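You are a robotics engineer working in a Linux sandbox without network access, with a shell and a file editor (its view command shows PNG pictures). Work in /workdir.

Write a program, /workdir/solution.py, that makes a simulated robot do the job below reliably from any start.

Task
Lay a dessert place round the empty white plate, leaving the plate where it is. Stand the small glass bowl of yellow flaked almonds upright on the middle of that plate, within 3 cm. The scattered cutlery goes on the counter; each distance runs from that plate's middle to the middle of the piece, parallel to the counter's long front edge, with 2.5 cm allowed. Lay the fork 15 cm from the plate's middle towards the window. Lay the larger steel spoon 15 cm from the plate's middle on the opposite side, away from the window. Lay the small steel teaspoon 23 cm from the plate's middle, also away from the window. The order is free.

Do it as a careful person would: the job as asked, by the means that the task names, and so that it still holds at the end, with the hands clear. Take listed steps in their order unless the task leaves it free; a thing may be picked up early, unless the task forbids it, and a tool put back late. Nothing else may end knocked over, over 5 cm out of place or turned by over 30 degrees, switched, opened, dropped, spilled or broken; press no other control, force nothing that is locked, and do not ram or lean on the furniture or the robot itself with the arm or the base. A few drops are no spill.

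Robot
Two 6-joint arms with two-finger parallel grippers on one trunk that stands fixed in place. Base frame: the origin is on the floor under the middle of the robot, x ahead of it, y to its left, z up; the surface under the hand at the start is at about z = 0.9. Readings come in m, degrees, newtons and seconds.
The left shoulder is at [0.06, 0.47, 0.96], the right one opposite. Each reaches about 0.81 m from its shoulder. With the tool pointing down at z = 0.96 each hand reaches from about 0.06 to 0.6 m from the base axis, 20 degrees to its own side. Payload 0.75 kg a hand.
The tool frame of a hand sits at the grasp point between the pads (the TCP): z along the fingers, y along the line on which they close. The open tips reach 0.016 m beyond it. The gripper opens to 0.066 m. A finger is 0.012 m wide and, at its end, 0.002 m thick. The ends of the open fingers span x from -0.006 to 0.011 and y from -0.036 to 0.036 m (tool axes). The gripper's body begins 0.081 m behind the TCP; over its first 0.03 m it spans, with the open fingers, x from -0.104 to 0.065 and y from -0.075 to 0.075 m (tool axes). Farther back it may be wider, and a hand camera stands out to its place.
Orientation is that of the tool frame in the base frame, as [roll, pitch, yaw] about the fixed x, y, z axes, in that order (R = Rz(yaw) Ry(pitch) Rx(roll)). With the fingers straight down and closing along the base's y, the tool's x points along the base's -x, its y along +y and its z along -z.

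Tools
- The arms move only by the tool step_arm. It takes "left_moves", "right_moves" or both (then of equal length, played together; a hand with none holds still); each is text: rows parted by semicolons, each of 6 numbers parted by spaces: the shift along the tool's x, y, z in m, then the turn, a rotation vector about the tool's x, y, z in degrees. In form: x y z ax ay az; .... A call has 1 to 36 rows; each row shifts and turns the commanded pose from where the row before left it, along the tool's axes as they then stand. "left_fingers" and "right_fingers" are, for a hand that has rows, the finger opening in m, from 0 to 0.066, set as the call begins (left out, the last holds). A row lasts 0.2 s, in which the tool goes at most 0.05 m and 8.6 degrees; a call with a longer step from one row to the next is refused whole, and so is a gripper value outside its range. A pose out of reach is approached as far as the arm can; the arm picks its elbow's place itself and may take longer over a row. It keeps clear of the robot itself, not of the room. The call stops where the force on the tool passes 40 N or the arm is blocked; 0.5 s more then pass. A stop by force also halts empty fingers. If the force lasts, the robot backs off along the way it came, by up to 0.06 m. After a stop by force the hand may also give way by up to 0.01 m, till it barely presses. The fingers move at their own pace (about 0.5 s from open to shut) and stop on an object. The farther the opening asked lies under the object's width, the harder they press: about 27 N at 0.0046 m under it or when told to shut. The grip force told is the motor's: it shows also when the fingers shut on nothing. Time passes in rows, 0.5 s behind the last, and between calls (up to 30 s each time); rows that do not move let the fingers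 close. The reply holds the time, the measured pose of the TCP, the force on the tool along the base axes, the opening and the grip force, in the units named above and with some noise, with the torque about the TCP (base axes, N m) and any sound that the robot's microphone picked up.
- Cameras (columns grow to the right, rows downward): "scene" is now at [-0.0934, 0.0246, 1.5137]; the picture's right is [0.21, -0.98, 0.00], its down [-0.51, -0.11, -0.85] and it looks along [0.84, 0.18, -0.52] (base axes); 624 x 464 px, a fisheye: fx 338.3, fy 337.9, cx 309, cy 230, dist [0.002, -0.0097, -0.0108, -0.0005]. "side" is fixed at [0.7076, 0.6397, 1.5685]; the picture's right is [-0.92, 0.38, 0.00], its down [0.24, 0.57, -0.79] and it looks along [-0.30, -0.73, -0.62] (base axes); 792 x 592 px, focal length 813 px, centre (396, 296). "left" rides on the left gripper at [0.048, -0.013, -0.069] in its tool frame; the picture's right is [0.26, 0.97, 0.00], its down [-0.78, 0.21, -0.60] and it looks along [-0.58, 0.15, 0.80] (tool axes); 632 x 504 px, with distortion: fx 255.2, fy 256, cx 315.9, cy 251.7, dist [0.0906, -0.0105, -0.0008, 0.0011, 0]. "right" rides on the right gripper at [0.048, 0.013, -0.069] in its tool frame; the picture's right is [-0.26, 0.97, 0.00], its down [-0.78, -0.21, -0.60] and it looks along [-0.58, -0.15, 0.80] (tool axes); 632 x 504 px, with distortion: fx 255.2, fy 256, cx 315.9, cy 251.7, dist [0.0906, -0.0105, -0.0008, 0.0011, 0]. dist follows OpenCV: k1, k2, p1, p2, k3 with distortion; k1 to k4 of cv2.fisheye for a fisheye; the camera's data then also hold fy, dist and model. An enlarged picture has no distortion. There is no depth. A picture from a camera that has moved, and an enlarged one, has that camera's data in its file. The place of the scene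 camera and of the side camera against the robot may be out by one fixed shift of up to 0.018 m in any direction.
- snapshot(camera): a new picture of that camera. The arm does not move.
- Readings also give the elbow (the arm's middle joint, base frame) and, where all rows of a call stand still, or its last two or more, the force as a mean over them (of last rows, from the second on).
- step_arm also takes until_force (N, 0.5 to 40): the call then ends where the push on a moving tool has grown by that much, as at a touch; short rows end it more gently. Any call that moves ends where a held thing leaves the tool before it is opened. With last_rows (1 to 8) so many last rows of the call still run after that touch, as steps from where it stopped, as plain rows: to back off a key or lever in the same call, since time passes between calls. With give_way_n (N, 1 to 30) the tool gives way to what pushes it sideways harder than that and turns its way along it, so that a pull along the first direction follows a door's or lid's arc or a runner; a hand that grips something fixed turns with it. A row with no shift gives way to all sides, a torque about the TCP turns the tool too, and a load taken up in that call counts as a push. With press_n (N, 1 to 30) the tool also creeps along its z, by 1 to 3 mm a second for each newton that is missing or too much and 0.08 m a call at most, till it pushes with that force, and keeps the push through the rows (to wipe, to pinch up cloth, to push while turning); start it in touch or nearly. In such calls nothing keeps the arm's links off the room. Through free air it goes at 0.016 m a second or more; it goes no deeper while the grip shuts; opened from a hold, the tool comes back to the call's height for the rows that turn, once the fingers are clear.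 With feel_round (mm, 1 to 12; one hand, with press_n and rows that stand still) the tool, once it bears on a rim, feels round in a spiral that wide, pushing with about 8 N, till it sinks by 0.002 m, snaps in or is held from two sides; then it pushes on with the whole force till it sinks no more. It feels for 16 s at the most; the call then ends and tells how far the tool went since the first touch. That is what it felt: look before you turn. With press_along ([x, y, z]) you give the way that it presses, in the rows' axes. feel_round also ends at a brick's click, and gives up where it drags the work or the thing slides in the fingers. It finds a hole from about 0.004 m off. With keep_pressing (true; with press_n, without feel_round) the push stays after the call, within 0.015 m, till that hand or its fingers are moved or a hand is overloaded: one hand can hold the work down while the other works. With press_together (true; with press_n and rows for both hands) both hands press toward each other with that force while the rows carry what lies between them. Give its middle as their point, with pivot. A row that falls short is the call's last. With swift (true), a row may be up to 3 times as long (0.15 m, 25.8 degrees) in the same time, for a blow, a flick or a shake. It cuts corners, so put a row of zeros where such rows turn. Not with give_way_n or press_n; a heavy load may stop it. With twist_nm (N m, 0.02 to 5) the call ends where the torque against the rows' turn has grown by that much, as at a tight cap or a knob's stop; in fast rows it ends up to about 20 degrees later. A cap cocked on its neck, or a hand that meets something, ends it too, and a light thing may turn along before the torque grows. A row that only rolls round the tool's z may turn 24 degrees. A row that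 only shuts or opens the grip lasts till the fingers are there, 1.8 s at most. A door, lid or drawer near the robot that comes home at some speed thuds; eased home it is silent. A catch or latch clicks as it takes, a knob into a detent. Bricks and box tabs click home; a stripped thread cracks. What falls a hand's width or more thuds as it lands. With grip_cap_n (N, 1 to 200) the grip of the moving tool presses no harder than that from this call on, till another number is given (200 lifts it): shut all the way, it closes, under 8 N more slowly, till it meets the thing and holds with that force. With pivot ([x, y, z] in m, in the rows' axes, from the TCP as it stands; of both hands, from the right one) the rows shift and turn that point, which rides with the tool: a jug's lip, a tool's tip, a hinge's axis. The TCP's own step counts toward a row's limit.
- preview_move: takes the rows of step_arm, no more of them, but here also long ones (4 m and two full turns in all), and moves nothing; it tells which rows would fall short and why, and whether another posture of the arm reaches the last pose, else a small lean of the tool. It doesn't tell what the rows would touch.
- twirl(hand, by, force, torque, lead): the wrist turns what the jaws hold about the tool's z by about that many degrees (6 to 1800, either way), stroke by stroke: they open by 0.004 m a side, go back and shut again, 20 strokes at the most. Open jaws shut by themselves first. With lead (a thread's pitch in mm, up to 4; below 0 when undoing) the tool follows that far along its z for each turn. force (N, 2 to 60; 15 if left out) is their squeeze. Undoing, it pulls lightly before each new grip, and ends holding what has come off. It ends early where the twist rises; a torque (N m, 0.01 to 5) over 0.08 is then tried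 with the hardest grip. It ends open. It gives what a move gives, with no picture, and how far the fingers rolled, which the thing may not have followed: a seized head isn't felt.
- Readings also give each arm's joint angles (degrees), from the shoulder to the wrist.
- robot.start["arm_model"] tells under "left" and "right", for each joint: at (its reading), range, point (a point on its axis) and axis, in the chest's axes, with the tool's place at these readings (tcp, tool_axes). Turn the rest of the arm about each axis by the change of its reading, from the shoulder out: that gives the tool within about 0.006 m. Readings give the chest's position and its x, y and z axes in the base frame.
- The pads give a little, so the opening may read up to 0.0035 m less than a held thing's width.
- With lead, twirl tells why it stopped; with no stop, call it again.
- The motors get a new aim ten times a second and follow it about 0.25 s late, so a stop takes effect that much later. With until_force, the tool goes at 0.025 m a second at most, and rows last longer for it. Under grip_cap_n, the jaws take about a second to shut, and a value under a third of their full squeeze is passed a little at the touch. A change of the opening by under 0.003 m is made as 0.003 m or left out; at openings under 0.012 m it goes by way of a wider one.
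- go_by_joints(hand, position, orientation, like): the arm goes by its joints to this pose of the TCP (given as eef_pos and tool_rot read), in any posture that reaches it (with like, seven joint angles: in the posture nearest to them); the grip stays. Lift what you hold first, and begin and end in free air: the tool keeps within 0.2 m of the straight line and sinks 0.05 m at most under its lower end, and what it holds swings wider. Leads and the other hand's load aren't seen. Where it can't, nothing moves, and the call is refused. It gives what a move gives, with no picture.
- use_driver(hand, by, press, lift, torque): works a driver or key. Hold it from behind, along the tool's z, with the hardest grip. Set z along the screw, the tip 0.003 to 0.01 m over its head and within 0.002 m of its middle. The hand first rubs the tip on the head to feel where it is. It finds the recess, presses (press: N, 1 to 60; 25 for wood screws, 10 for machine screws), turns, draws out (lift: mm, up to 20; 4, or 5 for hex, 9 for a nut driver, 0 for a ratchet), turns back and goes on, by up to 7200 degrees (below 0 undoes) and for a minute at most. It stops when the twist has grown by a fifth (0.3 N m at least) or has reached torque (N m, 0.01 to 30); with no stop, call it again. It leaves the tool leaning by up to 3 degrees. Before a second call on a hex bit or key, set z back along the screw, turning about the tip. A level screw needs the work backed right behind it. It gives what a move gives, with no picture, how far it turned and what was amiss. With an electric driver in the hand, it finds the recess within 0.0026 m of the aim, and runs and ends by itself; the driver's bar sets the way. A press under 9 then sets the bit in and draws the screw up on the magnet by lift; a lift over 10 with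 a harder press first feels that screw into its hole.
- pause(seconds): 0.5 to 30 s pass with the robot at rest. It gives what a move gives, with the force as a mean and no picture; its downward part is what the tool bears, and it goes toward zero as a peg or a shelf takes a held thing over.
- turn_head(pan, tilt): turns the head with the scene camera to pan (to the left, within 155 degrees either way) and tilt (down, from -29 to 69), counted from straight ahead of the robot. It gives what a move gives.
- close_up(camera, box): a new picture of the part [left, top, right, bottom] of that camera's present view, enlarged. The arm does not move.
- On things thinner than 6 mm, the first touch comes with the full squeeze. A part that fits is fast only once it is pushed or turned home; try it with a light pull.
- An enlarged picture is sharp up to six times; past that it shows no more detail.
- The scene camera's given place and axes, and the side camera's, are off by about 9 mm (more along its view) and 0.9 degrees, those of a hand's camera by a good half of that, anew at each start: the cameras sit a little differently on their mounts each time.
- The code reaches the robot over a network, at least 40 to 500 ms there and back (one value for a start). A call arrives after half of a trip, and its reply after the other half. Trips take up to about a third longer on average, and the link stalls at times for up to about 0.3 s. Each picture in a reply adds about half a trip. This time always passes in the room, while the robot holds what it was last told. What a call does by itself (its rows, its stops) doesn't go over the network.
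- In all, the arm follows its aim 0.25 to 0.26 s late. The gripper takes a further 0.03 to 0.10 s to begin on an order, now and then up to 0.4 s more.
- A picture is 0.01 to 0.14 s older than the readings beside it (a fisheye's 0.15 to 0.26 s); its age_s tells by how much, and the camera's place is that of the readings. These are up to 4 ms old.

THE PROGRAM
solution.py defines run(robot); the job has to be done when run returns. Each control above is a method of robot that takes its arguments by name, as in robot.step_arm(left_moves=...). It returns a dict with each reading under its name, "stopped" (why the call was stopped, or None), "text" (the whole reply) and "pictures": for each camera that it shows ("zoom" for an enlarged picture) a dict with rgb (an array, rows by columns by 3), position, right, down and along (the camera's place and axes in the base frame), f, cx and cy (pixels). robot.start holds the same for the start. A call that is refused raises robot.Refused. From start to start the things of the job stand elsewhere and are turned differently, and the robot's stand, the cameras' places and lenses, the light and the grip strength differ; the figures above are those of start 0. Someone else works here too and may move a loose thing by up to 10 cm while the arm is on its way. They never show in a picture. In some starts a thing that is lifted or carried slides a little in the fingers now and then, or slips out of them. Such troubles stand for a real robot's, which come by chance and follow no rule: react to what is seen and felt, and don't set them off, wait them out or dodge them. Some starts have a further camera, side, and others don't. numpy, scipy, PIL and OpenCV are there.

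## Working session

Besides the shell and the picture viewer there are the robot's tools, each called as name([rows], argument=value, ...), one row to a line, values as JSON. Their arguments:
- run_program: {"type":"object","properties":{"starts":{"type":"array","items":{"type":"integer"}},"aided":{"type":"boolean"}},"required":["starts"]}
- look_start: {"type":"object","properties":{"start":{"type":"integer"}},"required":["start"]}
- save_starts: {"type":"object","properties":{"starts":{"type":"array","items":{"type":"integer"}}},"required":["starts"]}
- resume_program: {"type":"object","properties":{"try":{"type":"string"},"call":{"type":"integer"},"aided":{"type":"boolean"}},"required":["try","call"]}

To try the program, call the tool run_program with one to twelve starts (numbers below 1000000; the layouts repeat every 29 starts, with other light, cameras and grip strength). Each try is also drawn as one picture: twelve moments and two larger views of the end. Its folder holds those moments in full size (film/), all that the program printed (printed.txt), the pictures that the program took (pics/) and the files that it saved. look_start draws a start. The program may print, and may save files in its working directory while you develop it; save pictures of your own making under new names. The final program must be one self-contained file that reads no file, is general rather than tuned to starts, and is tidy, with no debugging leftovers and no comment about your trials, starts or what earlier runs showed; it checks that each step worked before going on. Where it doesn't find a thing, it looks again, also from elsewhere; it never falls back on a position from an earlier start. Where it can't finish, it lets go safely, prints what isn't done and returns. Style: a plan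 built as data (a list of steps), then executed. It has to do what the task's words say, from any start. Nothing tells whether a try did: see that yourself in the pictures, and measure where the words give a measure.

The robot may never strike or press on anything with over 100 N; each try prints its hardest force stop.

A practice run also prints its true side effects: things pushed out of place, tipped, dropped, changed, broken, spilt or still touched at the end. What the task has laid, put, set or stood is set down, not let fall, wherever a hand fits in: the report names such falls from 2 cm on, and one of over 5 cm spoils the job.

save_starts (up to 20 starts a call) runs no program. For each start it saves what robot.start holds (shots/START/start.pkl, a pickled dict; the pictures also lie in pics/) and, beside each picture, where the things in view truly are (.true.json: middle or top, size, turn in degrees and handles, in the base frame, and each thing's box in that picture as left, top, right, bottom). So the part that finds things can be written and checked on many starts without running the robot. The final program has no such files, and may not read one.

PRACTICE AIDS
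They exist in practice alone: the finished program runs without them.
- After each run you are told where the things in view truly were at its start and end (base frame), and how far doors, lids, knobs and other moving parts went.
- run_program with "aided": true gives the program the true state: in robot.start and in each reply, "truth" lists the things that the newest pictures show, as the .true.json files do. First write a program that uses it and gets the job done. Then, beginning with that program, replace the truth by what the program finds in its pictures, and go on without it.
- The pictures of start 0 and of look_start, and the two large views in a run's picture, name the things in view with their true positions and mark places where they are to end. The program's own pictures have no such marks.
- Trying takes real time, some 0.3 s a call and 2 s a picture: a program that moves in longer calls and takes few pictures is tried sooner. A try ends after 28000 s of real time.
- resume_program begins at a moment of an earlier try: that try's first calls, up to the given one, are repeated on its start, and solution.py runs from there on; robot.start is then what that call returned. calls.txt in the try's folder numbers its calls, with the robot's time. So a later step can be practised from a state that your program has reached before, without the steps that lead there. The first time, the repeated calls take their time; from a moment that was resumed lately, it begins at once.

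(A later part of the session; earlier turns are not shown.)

```bash
cd /workdir; sed -n 1,420p dev/main.py
```

```text
"""Lay a dessert place round the white plate.

The head camera surveys the counter in enlarged pictures, and the things are found by their outlines.
A plan, a list of transfers, is built from that and carried out, with a new survey after each transfer.
The joint readings are too rough for thin cutlery, so each hand finds its true pose by matching the
counter's speckle in its own camera against the survey, and finds the last millimetres by touch.

Poses are 4 x 4 matrices in the base frame; lengths are in metres and angles in radians.
"""
import itertools
import math
from contextlib import suppress
from dataclasses import dataclass, replace

import cv2
import numpy as np
from scipy import ndimage, optimize
from scipy.spatial.transform import Rotation

# ---------------------------------------------------------------- the job and its things

COUNTER_Z = 0.9
PLATE_RADIUS, PLATE_RIM, PLATE_WELL = 0.1, 0.019, 0.009
BOWL_RADIUS, BOWL_RIM, BOWL_FLARE = 0.0548, 0.052, math.radians(16)
ALMONDS_RADIUS, ALMONDS_LEVEL = 0.03, 0.02

# Distance from the plate's middle along the front edge. The window is at the counter's left end (+).
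SETTING = {"bowl": 0.0, "fork": 0.15, "spoon": -0.15, "teaspoon": -0.23}
ALLOWED = {"bowl": 0.03, "fork": 0.025, "spoon": 0.025, "teaspoon": 0.025}
MOST_PLANS = 12

# Cutlery outlines: (distance from the handle's end, half width, height over the counter) in mm.
FORK_PROFILE = [(0, 2, 1.5), (5, 6, 1.5), (29, 6.2, 3.8), (54, 5.3, 7), (79, 4, 10), (103, 2.7, 12), (111, 3, 11.8),
                (119, 6, 11), (128, 10, 9.3), (138, 12, 6.4), (148, 12.2, 3.8), (156, 11.5, 3), (163, 11.2, 4.3),
                (173, 11, 9), (195, 10.3, 21.5)]
SPOON_PROFILE = [(0, 2, 1.5), (5, 6, 1.5), (29, 6.4, 2.7), (54, 5.8, 6.4), (79, 4.5, 11), (104, 3.2, 15.5),
                 (119, 2.8, 17), (126, 3.5, 16.3), (129, 9, 16), (135, 14.5, 15.5), (144, 18.3, 15), (155, 19.5, 15),
                 (166, 18.2, 15), (177, 14, 15.3), (185, 8, 15.5), (189, 1, 15.6)]


class Setback(Exception):
    """A step did not go as planned; the counter has to be looked at again."""


class Piece:
    """The outline of a piece of cutlery about its middle, with x pointing from handle to head."""

    def __init__(self, profile, neck, tines_from=None, scale=1.0, roll=0):
        table = np.array(profile) * scale / 1000
        self.length = table[-1, 0]
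        self.neck = neck * scale / 1000 - self.length / 2
        self.along, self.half_width, self.height = table[:, 0] - self.length / 2, table[:, 1], table[:, 2]
        edges = [np.column_stack([self.along, side * self.half_width, self.height]) for side in (1, -1)]
        if tines_from:
            tines = edges[0][table[:, 0] >= tines_from / 1000]
            edges += [tines * [1, share, 1] for share in (-0.3, 0.3)]
        lines = [resample(edge, 0.002) for edge in edges]
        starts, ends = np.vstack([line[:-1] for line in lines]), np.vstack([line[1:] for line in lines])
        x, y, _ = (starts + ends).T / 2
        cuts = [(self.neck - self.length / 2) / 2, self.neck, (self.neck + self.length / 2) / 2]
        self.parts = np.eye(8, dtype=np.float32)[2 * np.digitize(x, cuts) + (y > 0)]
        rolled = Rotation.from_euler("x", roll, degrees=True)
        self.starts, self.ends = rolled.apply(starts), rolled.apply(ends)

    def height_at(self, along):
        return np.interp(along, self.along, self.height)


def turned_over(profile):
    """The profile of a piece that has rolled over and rests on the top of its handle."""
    along, half_width, height = np.array(profile, float).T
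    slope = np.max((height[1:] - height[0]) / along[1:])
    return np.column_stack([along, half_width, 2 * height[0] + slope * along - height])


def ways_of_lying(profile, rolls, **marks):
    """A piece's outlines: flat, rocked to either side, and face down."""
    return [Piece(profile, roll=roll, **marks) for roll in (0, *rolls)] + [Piece(turned_over(profile), **marks)]


def resample(line, step):
    run = np.concatenate([[0], np.cumsum(np.linalg.norm(np.diff(line, axis=0), axis=1))])
    at = np.linspace(0, run[-1], round(run[-1] / step) + 1)
    return np.column_stack([np.interp(at, run, column) for column in line.T])


OUTLINES = {"fork": ways_of_lying(FORK_PROFILE, (), neck=111, tines_from=148),
            "spoon": ways_of_lying(SPOON_PROFILE, (20, -20), neck=126),
            "teaspoon": ways_of_lying(SPOON_PROFILE, (20, -20), neck=126, scale=0.74)}
PIECES = {name: outlines[0] for name, outlines in OUTLINES.items()}
THINGS = ("plate", *SETTING)

# ---------------------------------------------------------------- geometry

UP = np.array([0.0, 0.0, 1.0])


def frame(position=(0, 0, 0), rotation=np.eye(3)):
    pose = np.eye(4)
    pose[:3, :3], pose[:3, 3] = rotation, position
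    return pose


def turn(axis, angle):
    return frame(rotation=Rotation.from_euler(axis, angle).as_matrix())


def lying(xy, yaw=0.0, z=COUNTER_Z):
    return frame((xy[0], xy[1], z)) @ turn("z", yaw)


def shifted(pose, shift):
    return frame(shift) @ pose


def placed(pose, points):
    return points @ pose[:3, :3].T + pose[:3, 3]


def yaw_of(pose):
    return math.atan2(pose[1, 0], pose[0, 0])


def apart(a, b):
    return float(np.linalg.norm(a[:2, 3] - b[:2, 3]))


def wrapped(angle):
    return (angle + math.pi) % (2 * math.pi) - math.pi


def spread(reach, step):
    return np.linspace(-reach, reach, 2 * round(reach / step) + 1)


def unit(vectors):
    return vectors / np.maximum(np.linalg.norm(vectors, axis=-1, keepdims=True), 1e-9)


def from_rotvec(vector):
    return Rotation.from_rotvec(vector).as_matrix()


def to_rotvec(matrix):
    return Rotation.from_matrix(matrix).as_rotvec()


def circle(radius, z):
    angles = np.radians(np.arange(0, 360, 15))
    return np.column_stack([radius * np.cos(angles), radius * np.sin(angles), z + 0 * angles])


BOWL_BODY = np.vstack([circle(BOWL_RADIUS, BOWL_RIM), circle(0.047, 0.025), circle(0.028, 0.0)])
FINGERS_DOWN = turn("y", math.pi)

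# ---------------------------------------------------------------- pictures


@dataclass
class View:
    """A picture with its camera; the rows of `axes` are the picture's right, down and along."""
    rgb: np.ndarray
    position: np.ndarray
    axes: np.ndarray
    focal: np.ndarray
    centre: np.ndarray
    dist: tuple = ()

    @classmethod
    def of(cls, picture):
        axes = Rotation.from_matrix([picture[key] for key in ("right", "down", "along")]).as_matrix()
        return cls(picture["rgb"], np.array(picture["position"], float), axes,
                   np.array([picture["f"], picture.get("fy", picture["f"])]),
                   np.array([picture["cx"], picture["cy"]]) - 0.5, tuple(picture.get("dist", ())))

    def moved(self, change):
        """The same picture from a camera shifted by change[:3] and turned by change[3:]."""
        return replace(self, position=self.position + change[:3], axes=self.axes @ from_rotvec(change[3:]).T)

    def pixels(self, points):
        local = (points - self.position) @ self.axes.T
        uv = np.clip(local[..., :2] / np.maximum(local[..., 2:], 1e-4), -2, 2)
        if self.dist:
            k1, k2, p1, p2, _ = self.dist
            u, v = np.moveaxis(uv, -1, 0)
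            r2 = np.minimum(u * u + v * v, 4)
            gain = 1 + k1 * r2 + k2 * r2 * r2
            uv = np.stack([u * gain + 2 * p1 * u * v + p2 * (r2 + 2 * u * u),
                           v * gain + 2 * p2 * u * v + p1 * (r2 + 2 * v * v)], -1)
        return uv * self.focal + self.centre

    def on_counter(self, pixels):
        """The points of the counter at these pixels of an undistorted picture."""
        rays = (pixels - self.centre) / self.focal @ self.axes[:2] + self.axes[2]
        return self.position + rays * (COUNTER_Z - self.position[2]) / rays[..., 2:]

    def colours(self, points):
        return cv2.remap(self.rgb, self.pixels(points).astype(np.float32), None, cv2.INTER_LINEAR)

    def without(self, points):
        """The picture with the body that these points span blacked out."""
        outline = cv2.convexHull(self.pixels(points).round().astype(np.int32))
        return replace(self, rgb=cv2.fillConvexPoly(self.rgb.copy(), outline, 0))


def stitch(tiles):
    """Blend enlarged pictures from one camera pose into a single view."""
    focal = np.mean([tile.focal for tile in tiles], axis=0)
    corners = np.array([(corner - tile.centre) / tile.focal
                        for tile in tiles for corner in (0, np.array(tile.rgb.shape[1::-1]))])
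    centre = -corners.min(0) * focal
    width, height = np.ceil(np.ptp(corners, axis=0) * focal).astype(int)
    total, weight = np.zeros((height, width, 3), np.float32), np.zeros((height, width, 1), np.float32)
    for tile in tiles:
        scale = focal / tile.focal
        warp = np.column_stack([np.diag(scale), centre - tile.centre * scale])
        inside = np.pad(np.ones(np.subtract(tile.rgb.shape[:2], 4), np.uint8), 2)
        ramp = cv2.warpAffine(cv2.distanceTransform(inside, cv2.DIST_L1, 3), warp, (width, height))[..., None]
        total += ramp * cv2.warpAffine(tile.rgb, warp, (width, height), flags=cv2.INTER_CUBIC)
        weight += ramp
    rgb = (total / np.maximum(weight, 1e-6)).round().astype(np.uint8)
    return replace(tiles[0], rgb=rgb, focal=focal, centre=centre)


def blur(image, sigma):
    return cv2.GaussianBlur(image, (0, 0), sigma)


def shrink(image, factor):
    return cv2.resize(image, None, fx=1 / factor, fy=1 / factor, interpolation=cv2.INTER_AREA)


def wide_blur(image, sigma):
    return cv2.resize(blur(shrink(image, 8), sigma / 8), image.shape[1::-1])


def correlate(image, kernel):
    return cv2.filter2D(image, -1, kernel, borderType=cv2.BORDER_CONSTANT)


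def peaks(scores, spacing, least, most):
    found = np.argwhere((scores == ndimage.maximum_filter(scores, spacing)) & (scores > least))
    return sorted(map(tuple, found), key=lambda cell: -scores[cell])[:most]


class Chart:
    """A view laid flat on the level z, over a box (low corner, high corner); rows run along x."""

    def __init__(self, view, box, cell, z=COUNTER_Z):
        self.view, self.low, self.cell, self.z = view, np.array(box[0], float), cell, z
        counts = np.round((box[1] - self.low) / cell).astype(int)
        self.points = self.place(np.stack(np.indices(counts), -1))
        self.rgb = view.colours(self.points)
        self.seen = cv2.erode(self.rgb.any(2).astype(np.uint8), np.ones((9, 9))) > 0
        self.shade = np.log(self.rgb.mean(2, dtype=np.float32) + 12)

    def place(self, cells):
        xy = self.low + np.asarray(cells) * self.cell
        return np.concatenate([xy, np.full(xy.shape[:-1] + (1,), self.z)], -1)

    def cells(self, points):
        """Where points of any height show in the chart."""
        eye = self.view.position
        flat = eye[:2] + (points[..., :2] - eye[:2]) * (eye[2] - self.z) / (eye[2] - points[..., 2:])
        return (flat - self.low) / self.cell

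    def speckle(self):
        band = blur(self.shade, 0.001 / self.cell) - blur(self.shade, 0.004 / self.cell)
        return self.seen * band / np.sqrt(blur(band * band, 0.006 / self.cell) + 0.02 ** 2)


def box_round(point, reach):
    return point[:2] - reach, point[:2] + reach


# ---------------------------------------------------------------- where the cameras truly are

HAND_DOUBT = np.array([0.008] * 3 + [0.07] * 3)
HEAD_DOUBT = np.array([0.012] * 3 + [0.015] * 3)
FEWEST_MATCHES = 22


def match_speckle(view, survey, doubt):
    """Pixels of a hand's view and the points of the surveyed counter that they show, or None."""
    cell, half = 0.001, 16
    span, reach = float(np.clip(2.2 * (view.position[2] - COUNTER_Z), 0.15, 0.32)), round(doubt / cell)
    chart = Chart(view, box_round(view.position, span), cell)
    mine = chart.speckle()
    known = Chart(survey, box_round(view.position, span + reach * cell), cell).speckle()
    here, there = [], []
    for i, j in itertools.product(range(half, len(mine) - half, round(span / cell / 15)), repeat=2):
        patch = mine[i - half:i + half + 1, j - half:j + half + 1]
        if not patch.all() or patch.std() < 0.5:
            continue
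        window = known[i - half:i + half + 2 * reach + 1, j - half:j + half + 2 * reach + 1]
        fit = cv2.matchTemplate(window, patch, cv2.TM_CCORR) / patch.size / patch.std()
        a, b = np.unravel_index(fit.argmax(), fit.shape)
        if fit[a, b] > 0.4 and 0 < a < fit.shape[0] - 1 and 0 < b < fit.shape[1] - 1:
            here.append((i, j))
            there.append((i + a - reach + summit(*fit[a - 1:a + 2, b]), j + b - reach + summit(*fit[a, b - 1:b + 2])))
    if len(here) < 8:
        return None
    here, there = np.array(here, float), np.array(there, float)
    agreeing = cv2.findHomography(here, there, cv2.RANSAC, 1.5, maxIters=4000)[1].ravel() > 0
    if agreeing.sum() < 8:
        return None
    return view.pixels(chart.place(here[agreeing])), chart.place(there[agreeing])


def summit(before, top, after):
    """The offset of a parabola's top from the middle one of three samples."""
    return 0.5 * (after - before) / max(2 * top - before - after, 1e-9)


def locate(view, survey, guess=np.zeros(6)):
    """The change that brings a hand's camera to its true pose, and the matches that show it, or None."""
    change = guess
    for doubt in (0.05, 0.012, 0.005):
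        match = match_speckle(view.moved(change), survey, doubt)
        if match is None:
            return None
        pixels, points = match
        change = optimize.least_squares(
            lambda c: np.append(view.moved(c).pixels(points) - pixels, c / HAND_DOUBT),
            change, loss="soft_l1", x_scale=HAND_DOUBT).x
    misfit = np.linalg.norm(view.moved(change).pixels(points) - pixels, axis=1)
    if len(pixels) < FEWEST_MATCHES or np.median(misfit) > 1.2:
        return None
    return change, pixels, points


def head_error(survey, hand_views):
    """The change of the head camera's pose that makes the counter look the same from the hands."""
    fixes = [(view, *fix) for view in hand_views if (fix := locate(view, survey))]

    def misfit(changes):
        head, *hands = changes.reshape(-1, 6)
        parts = [head / HEAD_DOUBT]
        for change, (view, _, pixels, points) in zip(hands, fixes):
            points = survey.moved(head).on_counter(survey.pixels(points))
            parts += [change / HAND_DOUBT, (view.moved(change).pixels(points) - pixels).ravel()]
        return np.concatenate(parts)

    first = np.concatenate([np.zeros(6), *(fix[1] for fix in fixes)])
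    return optimize.least_squares(misfit, first, x_scale="jac").x[:6]


# ---------------------------------------------------------------- finding the things

PIECE_FIT, PLATE_FIT, BOWL_FIT = 0.44, 0.5, 0.3
CLOSE_PIECE_FIT, CLOSE_RING_FIT = 0.3, 0.2      # enough for a thing that is seen where it is expected
FARTHEST_PIECE = 0.76


@dataclass
class Sighting:
    score: float
    pose: np.ndarray


def best_of(sightings):
    return max(sightings, key=lambda sighting: sighting.score, default=None)


class Edges(Chart):
    """A chart of the sharp edges: `field` holds (cos, sin) of twice their direction, weighted up to 1."""

    def __init__(self, view, box, z=COUNTER_Z):
        super().__init__(view, box, 0.0005, z)
        fine = blur(self.shade, 0.4)
        fine -= 0.8 * blur(fine, 1.2)
        dx, dy = cv2.Sobel(fine, -1, 0, 1), cv2.Sobel(fine, -1, 1, 0)
        energy = blur(dx * dx + dy * dy, 1.0)
        usual = np.exp(wide_blur(np.log(energy + 1e-4), 24))
        field = blur(np.dstack([dy * dy - dx * dx, -2 * dx * dy]), 1.0) * (self.seen / (energy + usual))[..., None]
        self.field = (field - wide_blur(field, 48)) * self.seen[..., None]

    def agreement(self, starts, ends, shifts):
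        """How well an edge runs along each short line (columns) under each shift (rows)."""
        a, b = self.cells(starts), self.cells(ends)
        at = np.float32((a + b) / 2) + np.float32(self.cells(starts[0] + shifts) - a[0])[:, None]
        field = cv2.remap(self.field, np.ascontiguousarray(at[..., ::-1]), None, cv2.INTER_LINEAR)
        double = np.float32(2 * np.arctan2(*(b - a).T[::-1]))
        return field[..., 0] * np.cos(double) + field[..., 1] * np.sin(double)

    def front_edge(self):
        """A pose on the counter's front edge with y along it: the innermost of the long straight lines."""
        line = np.outer(spread(0.42, 0.004), [0, 1, 0])
        depths, yaws = np.arange(0.16, 0.45, 0.001), spread(0.2, 0.002)
        fits = []
        for yaw in yaws:
            pose = lying((0, 0), yaw)
            points = placed(pose, line)
            fits.append(self.agreement(points[:-1], points[1:], np.outer(depths, pose[:3, 0])).mean(1))
        best = np.argmax((np.maximum(fits, 0) ** 3).sum(1))
        if fits[best].max() < 0.25:
            return None
        return lying((0, 0), yaws[best]) @ frame((depths[fits[best] > 0.3 * fits[best].max()].max(), 0, 0))

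    def bars(self, allowed):
        """Poses of narrow straight strips of edges, which may be handles."""
        cell = 4 * self.cell
        field = shrink(self.field * allowed[..., None], 4)
        x, y = np.meshgrid(spread(0.044, cell), spread(0.044, cell), indexing="ij")
        yaws, fits = np.radians(np.arange(0, 180, 3)), []
        for yaw in yaws:
            along, across = x * math.cos(yaw) + y * math.sin(yaw), y * math.cos(yaw) - x * math.sin(yaw)
            strip = (np.abs(along) < 0.045) * np.clip((0.006 - np.abs(across)) / cell, 0, 1)
            fits.append(correlate(field @ np.float32([math.cos(2 * yaw), math.sin(2 * yaw)]), strip / strip.sum()))
        best_yaw = yaws[np.argmax(fits, 0)]
        return [lying(self.place(4 * np.array(at) + 1.5), best_yaw[at]) for at in peaks(np.max(fits, 0), 15, 0.1, 50)]

    def fit_piece(self, piece, pose, slide, side, swing, step):
        """The best fit of a piece's outline near a pose. Each part of it that is in view has to agree."""
        shifts = np.array([(x, y, 0) for x in spread(slide, 1.5 * step) for y in spread(side, step)]) @ pose[:3, :3].T
        at = np.float32(self.cells(placed(pose, piece.starts)))[None, :, ::-1]
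        in_view = piece.parts * cv2.remap(np.uint8(self.seen), at.copy(), None, cv2.INTER_NEAREST).T
        in_view = in_view[:, in_view.sum(0) > 0.4 * piece.parts.sum(0)]
        if in_view.shape[1] < 6:
            return Sighting(0, pose)
```

```bash
cd /workdir; sed -n 420,780p dev/main.py
```

```text
            return Sighting(0, pose)
        fits = []
        for angle in spread(swing, step / (0.4 * piece.length)):
            turned = pose @ turn("z", angle)
            each = self.agreement(placed(turned, piece.starts), placed(turned, piece.ends), shifts)
            scores = np.exp(np.log(np.maximum(each @ in_view / in_view.sum(0), 0) + 0.03).mean(1))
            fits.append(Sighting(scores.max(), shifted(turned, shifts[scores.argmax()])))
        return best_of(fits)

    def settle_piece(self, name, pose):
        """The best fit, from a rough one, of any way in which the piece may lie."""
        return best_of(self.fit_piece(piece, self.fit_piece(piece, pose, 0.03, 0.005, 0.07, 0.001).pose,
                                      0.0015, 0.001, 0.015, 0.0004) for piece in OUTLINES[name])

    def piece_on_bar(self, piece, bar):
        """A rough fit of a piece whose arched handle shows as this bar, either way round."""
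        eye, fits = self.view.position, []
        marks = np.array([-0.4 * piece.length, piece.neck - 0.1 * piece.length])
        nearer = 1 - piece.height_at(marks) / (eye[2] - COUNTER_Z)
        for way in (1, -1):
            shown = bar[:3, 3] + np.outer(marks - marks.mean(), way * bar[:3, 0])
            near, far = eye + (shown - eye) * nearer[:, None]
            pose = lying((near + far) / 2, math.atan2(*(far - near)[1::-1])) @ frame((-marks.mean(), 0, 0))
            fits.append(self.fit_piece(piece, pose, 0.045, 0.006, 0.11, 0.002))
        return best_of(fits)

    def candidates(self, name, bars):
        """The good fits of a piece on these bars."""
        face_up, *_, face_down = OUTLINES[name]
        rough = (best_of(self.piece_on_bar(piece, bar) for piece in (face_up, face_down)) for bar in bars)
        fits = (self.settle_piece(name, fit.pose) for fit in sorted(rough, key=lambda fit: -fit.score)[:10])
        return [fit for fit in fits if fit.score > PIECE_FIT]

    def rings(self, radius, least):
        """Circles of about this radius on the chart's level, as (score, middle)."""
        cell, field, fits = 2 * self.cell, shrink(self.field, 2), []
        x, y = np.meshgrid(*[spread(round(1.1 * radius, 3), cell)] * 2, indexing="ij")
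        double = 2 * np.arctan2(y, x)
        for size in radius * np.linspace(0.97, 1.03, 7):
            ring = np.clip(1.2 - np.abs(np.hypot(x, y) - size) / cell, 0, 1)
            fits.append(-(correlate(field[..., 0], ring * np.cos(double))
                          + correlate(field[..., 1], ring * np.sin(double))) / ring.sum())
        best = np.max(fits, 0)
        return [(best[at], self.place(2 * np.array(at) + 0.5)) for at in peaks(best, 21, least, 12)]


def disc_colours(view, middle, inner, outer):
    """Hue (0 to 180), saturation and value (0 to 255) of a flat ring."""
    radius, angle = np.meshgrid(np.linspace(inner, outer, 12), np.radians(np.arange(0, 360, 4)))
    points = middle + np.dstack([radius * np.cos(angle), radius * np.sin(angle), 0 * radius])
    return np.moveaxis(cv2.cvtColor(view.colours(points), cv2.COLOR_RGB2HSV), -1, 0)


def almond_share(view, foot):
    hue, saturation, value = disc_colours(view, foot + ALMONDS_LEVEL * UP, 0, ALMONDS_RADIUS)
    return np.mean((hue > 14) & (hue < 38) & (saturation > 70) & (value > 50))


def find_plate(view, box):
    """A round rim of the plate's size with plain white inside it."""
    found = []
    for score, middle in Edges(view, box, COUNTER_Z + PLATE_RIM).rings(PLATE_RADIUS, PLATE_FIT):
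        _, saturation, value = disc_colours(view, middle, 0.065, 0.092)
        white = np.mean((saturation < 70) & (value > 0.75 * np.percentile(value, 80)))
        if white > 0.65:
            found.append(Sighting(score * white, lying(middle)))
    return best_of(found)


def find_bowl(view, box, foot_z, least=BOWL_FIT):
    """A round rim of the bowl's size with yellow under it, for a bowl that stands on the level foot_z."""
    found = []
    for score, middle in Edges(view, box, foot_z + BOWL_RIM).rings(BOWL_RADIUS, least):
        pose = lying(middle, z=foot_z)
        if almond_share(view, pose[:3, 3]) > 0.5:
            found.append(Sighting(score, pose))
    return best_of(found)


def find_cutlery(edges, front, known):
    """`known` together with the fits of the missing pieces that explain the most outline, none of it twice."""
    depth = (edges.points - front[:3, 3]) @ front[:3, 0]
    bars = edges.bars((depth > 0.002) & (edges.points[..., 0] < FARTHEST_PIECE))
    missing = [name for name in PIECES if name not in known]
    best, most = known, 0
    for choice in itertools.product(*([None, *edges.candidates(name, bars)] for name in missing)):
        fits = {name: fit for name, fit in zip(missing, choice) if fit}
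        found = {**known, **{name: fit.pose for name, fit in fits.items()}}
        explained = sum(fit.score * PIECES[name].length for name, fit in fits.items())
        pairs = itertools.combinations((found[name] for name in PIECES if name in found), 2)
        if explained > most and not any(same_outline(*pair) for pair in pairs):
            best, most = found, explained
    return best


def same_outline(a, b):
    along, across, _ = np.abs((np.linalg.inv(a) @ b)[:3, 3])
    return along < 0.1 and across < 0.015 and abs(a[:3, 0] @ b[:3, 0]) > 0.95


def find_things(view, box, front, known):
    """`known` (poses by name) together with the things that this view adds to it."""
    found = dict(known)
    if "plate" not in found and (plate := find_plate(view, box)):
        found["plate"] = plate.pose
    if "bowl" not in found:
        bowl = find_bowl(view, box, COUNTER_Z)
        if "plate" in found and (not bowl or apart(bowl.pose, found["plate"]) < PLATE_RADIUS):
            bowl = find_bowl(view, box_round(found["plate"][:3, 3], 0.16), COUNTER_Z + PLATE_WELL)
        if bowl:
            found["bowl"] = bowl.pose
    return found if found.keys() >= PIECES.keys() else find_cutlery(Edges(view, box), front, found)


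def find_near(view, name, pose):
    """The pose of a thing if the view shows it within a few centimetres of `pose`, or None."""
    box = box_round(pose[:3, 3], 0.14)
    if name == "bowl":
        bowl = find_bowl(view, box, pose[2, 3], CLOSE_RING_FIT)
        return lying(bowl.pose[:2, 3], yaw_of(pose), pose[2, 3]) if bowl and apart(bowl.pose, pose) < 0.03 else None
    edges = Edges(view, box)
    fit = edges.settle_piece(name, edges.fit_piece(PIECES[name], pose, 0.021, 0.016, 0.2, 0.0015).pose)
    return fit.pose if fit.score > CLOSE_PIECE_FIT else None


# ---------------------------------------------------------------- the arms

TIP_REACH = 0.016
OPEN = 0.066
TOUCH_FORCE = 11.5
STRETCH_PLANNED, STRETCH_MOST = 0.018, 0.004     # how far the wrist stays short of a straight arm
PARKED = {"left": frame((0.28, 0.44, 1.16)) @ turn("z", math.radians(-35)) @ FINGERS_DOWN,
          "right": frame((0.28, -0.47, 1.16)) @ turn("z", math.radians(25)) @ FINGERS_DOWN}


class Arm:
    """One arm: its reach, its commanded pose (`aim`) and the error of its readings as last seen."""

    def __init__(self, robot, side):
        self.robot, self.side, self.reading = robot, side, robot.start
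        model = robot.start["arm_model"][side]
        shoulder, elbow, wrist = (np.array(model["point"][joint]) for joint in (1, 3, 5))
        self.shoulder = shoulder + robot.start["chest position"]
        self.upper, self.fore, self.hand = (np.linalg.norm(link) for link in
                                            (elbow - shoulder, wrist - elbow, model["tcp"] - wrist))
        self.aim = self.read_pose()
        self.shift_error, self.turn_error = np.zeros(3), np.eye(3)

    def read_pose(self):
        rotation = Rotation.from_euler("xyz", self.reading[f"{self.side}_tool_rot"], degrees=True)
        return frame(self.reading[f"{self.side}_eef_pos"], rotation.as_matrix())

    def pose(self):
        read = self.read_pose()
        return frame(read[:3, 3] + self.shift_error, self.turn_error @ read[:3, :3])

    def opening(self):
        return self.reading[f"{self.side}_gripper_width"]

    def holds_something(self):
        return 0.0004 < self.opening() < 0.016

    def wrist(self, poses):
        return poses[..., :3, 3] - self.hand * poses[..., :3, 2] - self.shoulder

    def strain(self, poses):
        """The cost of holding each pose: it grows as the arm straightens, and is infinite out of range."""
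        wrist = self.wrist(poses)
        distance = np.linalg.norm(wrist, axis=-1)
        sideways = unit(np.cross(UP, wrist))
        droop = np.arccos(np.clip((self.fore ** 2 + distance ** 2 - self.upper ** 2) / (2 * self.fore * distance), -1, 1))
        forearm = np.cos(droop)[..., None] * unit(wrist) + np.sin(droop)[..., None] * np.cross(sideways, unit(wrist))
        bend = np.degrees(np.arccos(np.sum(forearm * poses[..., :3, 2], -1)))
        hinge = unit(np.cross(forearm, poses[..., :3, 2]))
        roll = np.degrees(np.arccos(np.clip(np.sum(hinge * poses[..., :3, 1], -1), -1, 1)))
        slack = self.upper + self.fore - distance
        possible = (slack > STRETCH_PLANNED) & (distance > 0.2) & (bend > 25) & (bend < 118) & (roll < 150)
        return np.where(possible, (np.maximum(0.045 - slack, 0) / 0.03) ** 2 + (roll / 200) ** 2, np.inf)

    def within_reach(self, pose):
        """The pose, leant a little and then drawn in if the wrist would be out of reach."""
        most = self.upper + self.fore - STRETCH_MOST
        for _ in range(12):
            wrist = self.wrist(pose)
            if np.linalg.norm(wrist) <= most:
                return pose
            lean = from_rotvec(math.radians(0.5) * unit(np.cross(pose[:3, 2], wrist)))
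            pose = frame(pose[:3, 3], lean @ pose[:3, :3])
        wrist = self.wrist(pose)
        excess = np.linalg.norm(wrist[:2]) - math.sqrt(most ** 2 - wrist[2] ** 2)
        return shifted(pose, -max(excess, 0) * unit(wrist * [1, 1, 0]))

    def between(self, start, end, shares):
        """Poses on the straight way from start to end, rolling the way round that the wrist allows."""
        ends = []
        for pose in (start, end):
            lean = unit(np.cross(-UP, pose[:3, 2])) * math.acos(np.clip(-pose[2, 2], -1, 1))
            heading = math.atan2(*(pose[:3, 3] - self.shoulder)[1::-1])
            yaw = yaw_of(from_rotvec(-lean) @ pose[:3, :3] @ FINGERS_DOWN[:3, :3])
            ends.append(np.array([*pose[:3, 3], *lean, heading + wrapped(yaw - heading)]))
        mixes = ends[0] + np.outer(shares, ends[1] - ends[0])
        return [frame(mix[:3], from_rotvec(mix[3:6])) @ turn("z", mix[6]) @ FINGERS_DOWN for mix in mixes]

    def way(self, start, end, pace):
        """Waypoints about `pace` apart, closer at both ends for a gentle start and stop."""
        way = self.between(start, end, np.linspace(0, 1, 9))
        angle = sum(np.linalg.norm(to_rotvec(a[:3, :3].T @ b[:3, :3])) for a, b in zip(way, way[1:]))
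        count = max(math.ceil(np.linalg.norm(end[:3, 3] - start[:3, 3]) / pace), math.ceil(math.degrees(angle) / 4.5), 2)
        shares = np.arange(1, count + 1) / count
        return self.between(start, end, shares * shares * (3 - 2 * shares))

    def command(self, aims, fingers=None):
        """Play commanded poses, one a row; a stop on the way is a setback."""
        grip = {} if fingers is None else {f"{self.side}_fingers": fingers}
        for first in range(0, len(aims), 36):
            batch = [self.aim, *aims[first:first + 36]]
            steps = [np.linalg.inv(a) @ b for a, b in zip(batch, batch[1:])]
            rows = [[*step[:3, 3], *np.degrees(to_rotvec(step[:3, :3]))] for step in steps]
            moves = "; ".join(" ".join(f"{value:.5f}" for value in row) for row in rows)
            try:
                self.reading = self.robot.step_arm(**{f"{self.side}_moves": moves}, **grip)
            except self.robot.Refused as refusal:
                raise Setback(f"a move of the {self.side} arm was refused: {refusal}") from refusal
            self.aim = batch[-1]
            if self.reading["stopped"]:
                self.aim = self.read_pose()
                raise Setback(f"the {self.side} arm stopped: {self.reading['stopped']}")

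    def follow(self, way, fingers=None):
        """Take the true hand along waypoints: the aim keeps its present offset from it."""
        now = self.pose()
        shift, rotation = self.aim[:3, 3] - now[:3, 3], now[:3, :3].T @ self.aim[:3, :3]
        self.command([self.within_reach(frame(pose[:3, 3] + shift, pose[:3, :3] @ rotation)) for pose in way], fingers)

    def go(self, target, pace=0.028, fingers=None):
        self.follow(self.way(self.pose(), target, pace), fingers)

    def settle(self, target, tolerance):
        """Go to a nearby target, and again while the joints' friction leaves the hand short of it."""
        for _ in range(4):
            if np.linalg.norm(self.pose()[:3, 3] - target[:3, 3]) > tolerance:
                self.go(target, 0.008)

    def nudge(self, shift, fingers=None):
        count = max(math.ceil(np.linalg.norm(shift) / 0.012), 1)
        self.command([self.within_reach(shifted(self.aim, shift * (k + 1) / count)) for k in range(count)], fingers)

    def grip(self, opening):
        self.command([self.aim] * 3, opening)

    def rise(self, height, way=UP):
        """Go up by a height, making up for what the joints' friction swallows."""
        goal = self.pose()[2, 3] + height
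        for _ in range(3):
            missing = goal - self.pose()[2, 3]
            if missing > 0.004:
                self.nudge(way * missing / way[2])

    def sink_to_touch(self, lowest):
        """Go down in small steps till the hand stalls against a force, then ease off; no farther than `lowest`.

        Gives the height at which it touched, or None.
        """
        step, drag = 0.003, 0.0
        for _ in range(30):
            before = self.pose()[2, 3]
            if before < lowest:
                break
            self.nudge(-step * UP)
            sunk, force = before - self.pose()[2, 3], self.reading[f"{self.side}_ft_force"][2]
            if sunk > 0.8 * step:
                drag = force
            elif sunk < 0.45 * step and force > max(TOUCH_FORCE, drag + 3):
                self.nudge(0.005 * UP)
                return self.pose()[2, 3]
        return None

    def snapshot(self):
        return View.of(self.robot.snapshot(camera=self.side)["pictures"][self.side])

    def look(self, survey, bowl=None):
        """The hand's picture at its true pose, which the counter shows wherever no glass bends the view."""
        view = self.snapshot()
        lever = self.read_pose()[:3, 3] - view.position
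        change = np.append(self.shift_error + lever - self.turn_error @ lever, to_rotvec(self.turn_error))
        clear = view if bowl is None else replace(view, rgb=view.moved(change).without(placed(bowl, BOWL_BODY)).rgb)
        if fix := locate(clear, survey, change) or locate(clear, survey):
            change = fix[0]
            self.turn_error = from_rotvec(change[3:])
            self.shift_error = change[:3] + self.turn_error @ lever - lever
        return view.moved(change)

    def park(self):
        self.shift_error, self.turn_error = np.zeros(3), np.eye(3)
        parked, now = PARKED[self.side], self.pose()
        if np.abs(now - parked).max() < 0.04 and np.linalg.norm(now[:3, 3] - parked[:3, 3]) < 0.025:
            return
        if now[2, 3] < SAFE_Z - 0.02:
            self.go(shifted(now, (SAFE_Z - now[2, 3]) * UP))
        self.go(parked, fingers=OPEN)


# ---------------------------------------------------------------- planning

SAFE_Z = COUNTER_Z + 0.14
GRASP_OPENING = {"bowl": 0.04, "fork": 0.034, "spoon": 0.034, "teaspoon": 0.032}
RELAY_SPOTS = [(x, y) for x in np.arange(0.34, 0.63, 0.035) for y in spread(0.21, 0.035)]


@dataclass
class Transfer:
    """One step of the plan. `grasp` and `release` are the tool's poses in the thing's own frame."""
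    thing: str
    arm: Arm
    source: np.ndarray
    grasp: np.ndarray
    goal: np.ndarray
    release: np.ndarray
    cost: float


def cutlery_holds(piece):
    """Families of holds, as (cost, poses, costs when taking, costs when laying).

    Within a family the piece lies flat at both ends: the hand only rolls about the piece's length.
    """
    rolls = np.radians([0, 7, -7, 14, -14, 21, -21])
    for back, pitch, flip in itertools.product((0.07, 0.16), np.radians([0, 10, 18, 25, 31, 36, -10, -20, -30]), (0, 1)):
        along = -back * piece.length
        height = TIP_REACH * math.cos(pitch) + 0.004 * abs(math.sin(pitch))
        tcp = (along - (height - piece.height_at(along)) * math.tan(pitch), 0, height)
        hold = frame(tcp) @ turn("y", -pitch) @ turn("z", flip * math.pi) @ FINGERS_DOWN
        axis = frame((0, 0, piece.height_at(along)))
        poses = np.array([axis @ turn("x", roll) @ np.linalg.inv(axis) @ hold for roll in rolls])
        yield 8 * (back - 0.07) + 2 * pitch ** 2 + 0.6 * flip, poses, 40 * rolls ** 2, 12 * rolls ** 2


def bowl_holds():
    """Families of pinches on the wall, as above; within a family only the place round the rim differs."""
    azimuths = np.radians(np.arange(0, 360, 10))
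    for lean, tip, flip in itertools.product(np.radians([0, 12, -12, 24, -24, 34, -34]), np.radians([0, 5, 10]), (0, 1)):
        hold = (frame((0, BOWL_RADIUS - 0.003, BOWL_RIM - 0.005)) @ turn("x", -BOWL_FLARE - tip)
                @ turn("y", lean) @ turn("z", flip * math.pi) @ FINGERS_DOWN)
        poses = np.array([turn("z", azimuth) @ hold for azimuth in azimuths])
        yield 3 * lean ** 2 + 20 * tip ** 2, poses, 0 * azimuths, 0 * azimuths


HOLDS = {"bowl": list(bowl_holds()), **{name: list(cutlery_holds(piece)) for name, piece in PIECES.items()}}


def hand_points(opening):
    """Points on the fingers, the camera and the gripper's body, in the tool frame."""
    fingers = [(x * depth, side * (opening / 2 + bulk), z) for side in (1, -1) for x in (1, -1)
               for depth, bulk, z in ((0.004, 0.002, TIP_REACH), (0.008, 0.01, -0.005), (0.013, 0.02, -0.03),
                                      (0.02, 0.035, -0.06))]
    camera = [(x, y, -0.06) for x in (0.035, 0.06) for y in (-0.025, 0.025)]
    body = [(x, y, z) for x in (-0.104, -0.05, 0.01, 0.065) for y in (-0.075, -0.025, 0.025, 0.075)
            for z in (-0.081, -0.111)]
    return np.array(fingers), np.array(camera + body)
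```

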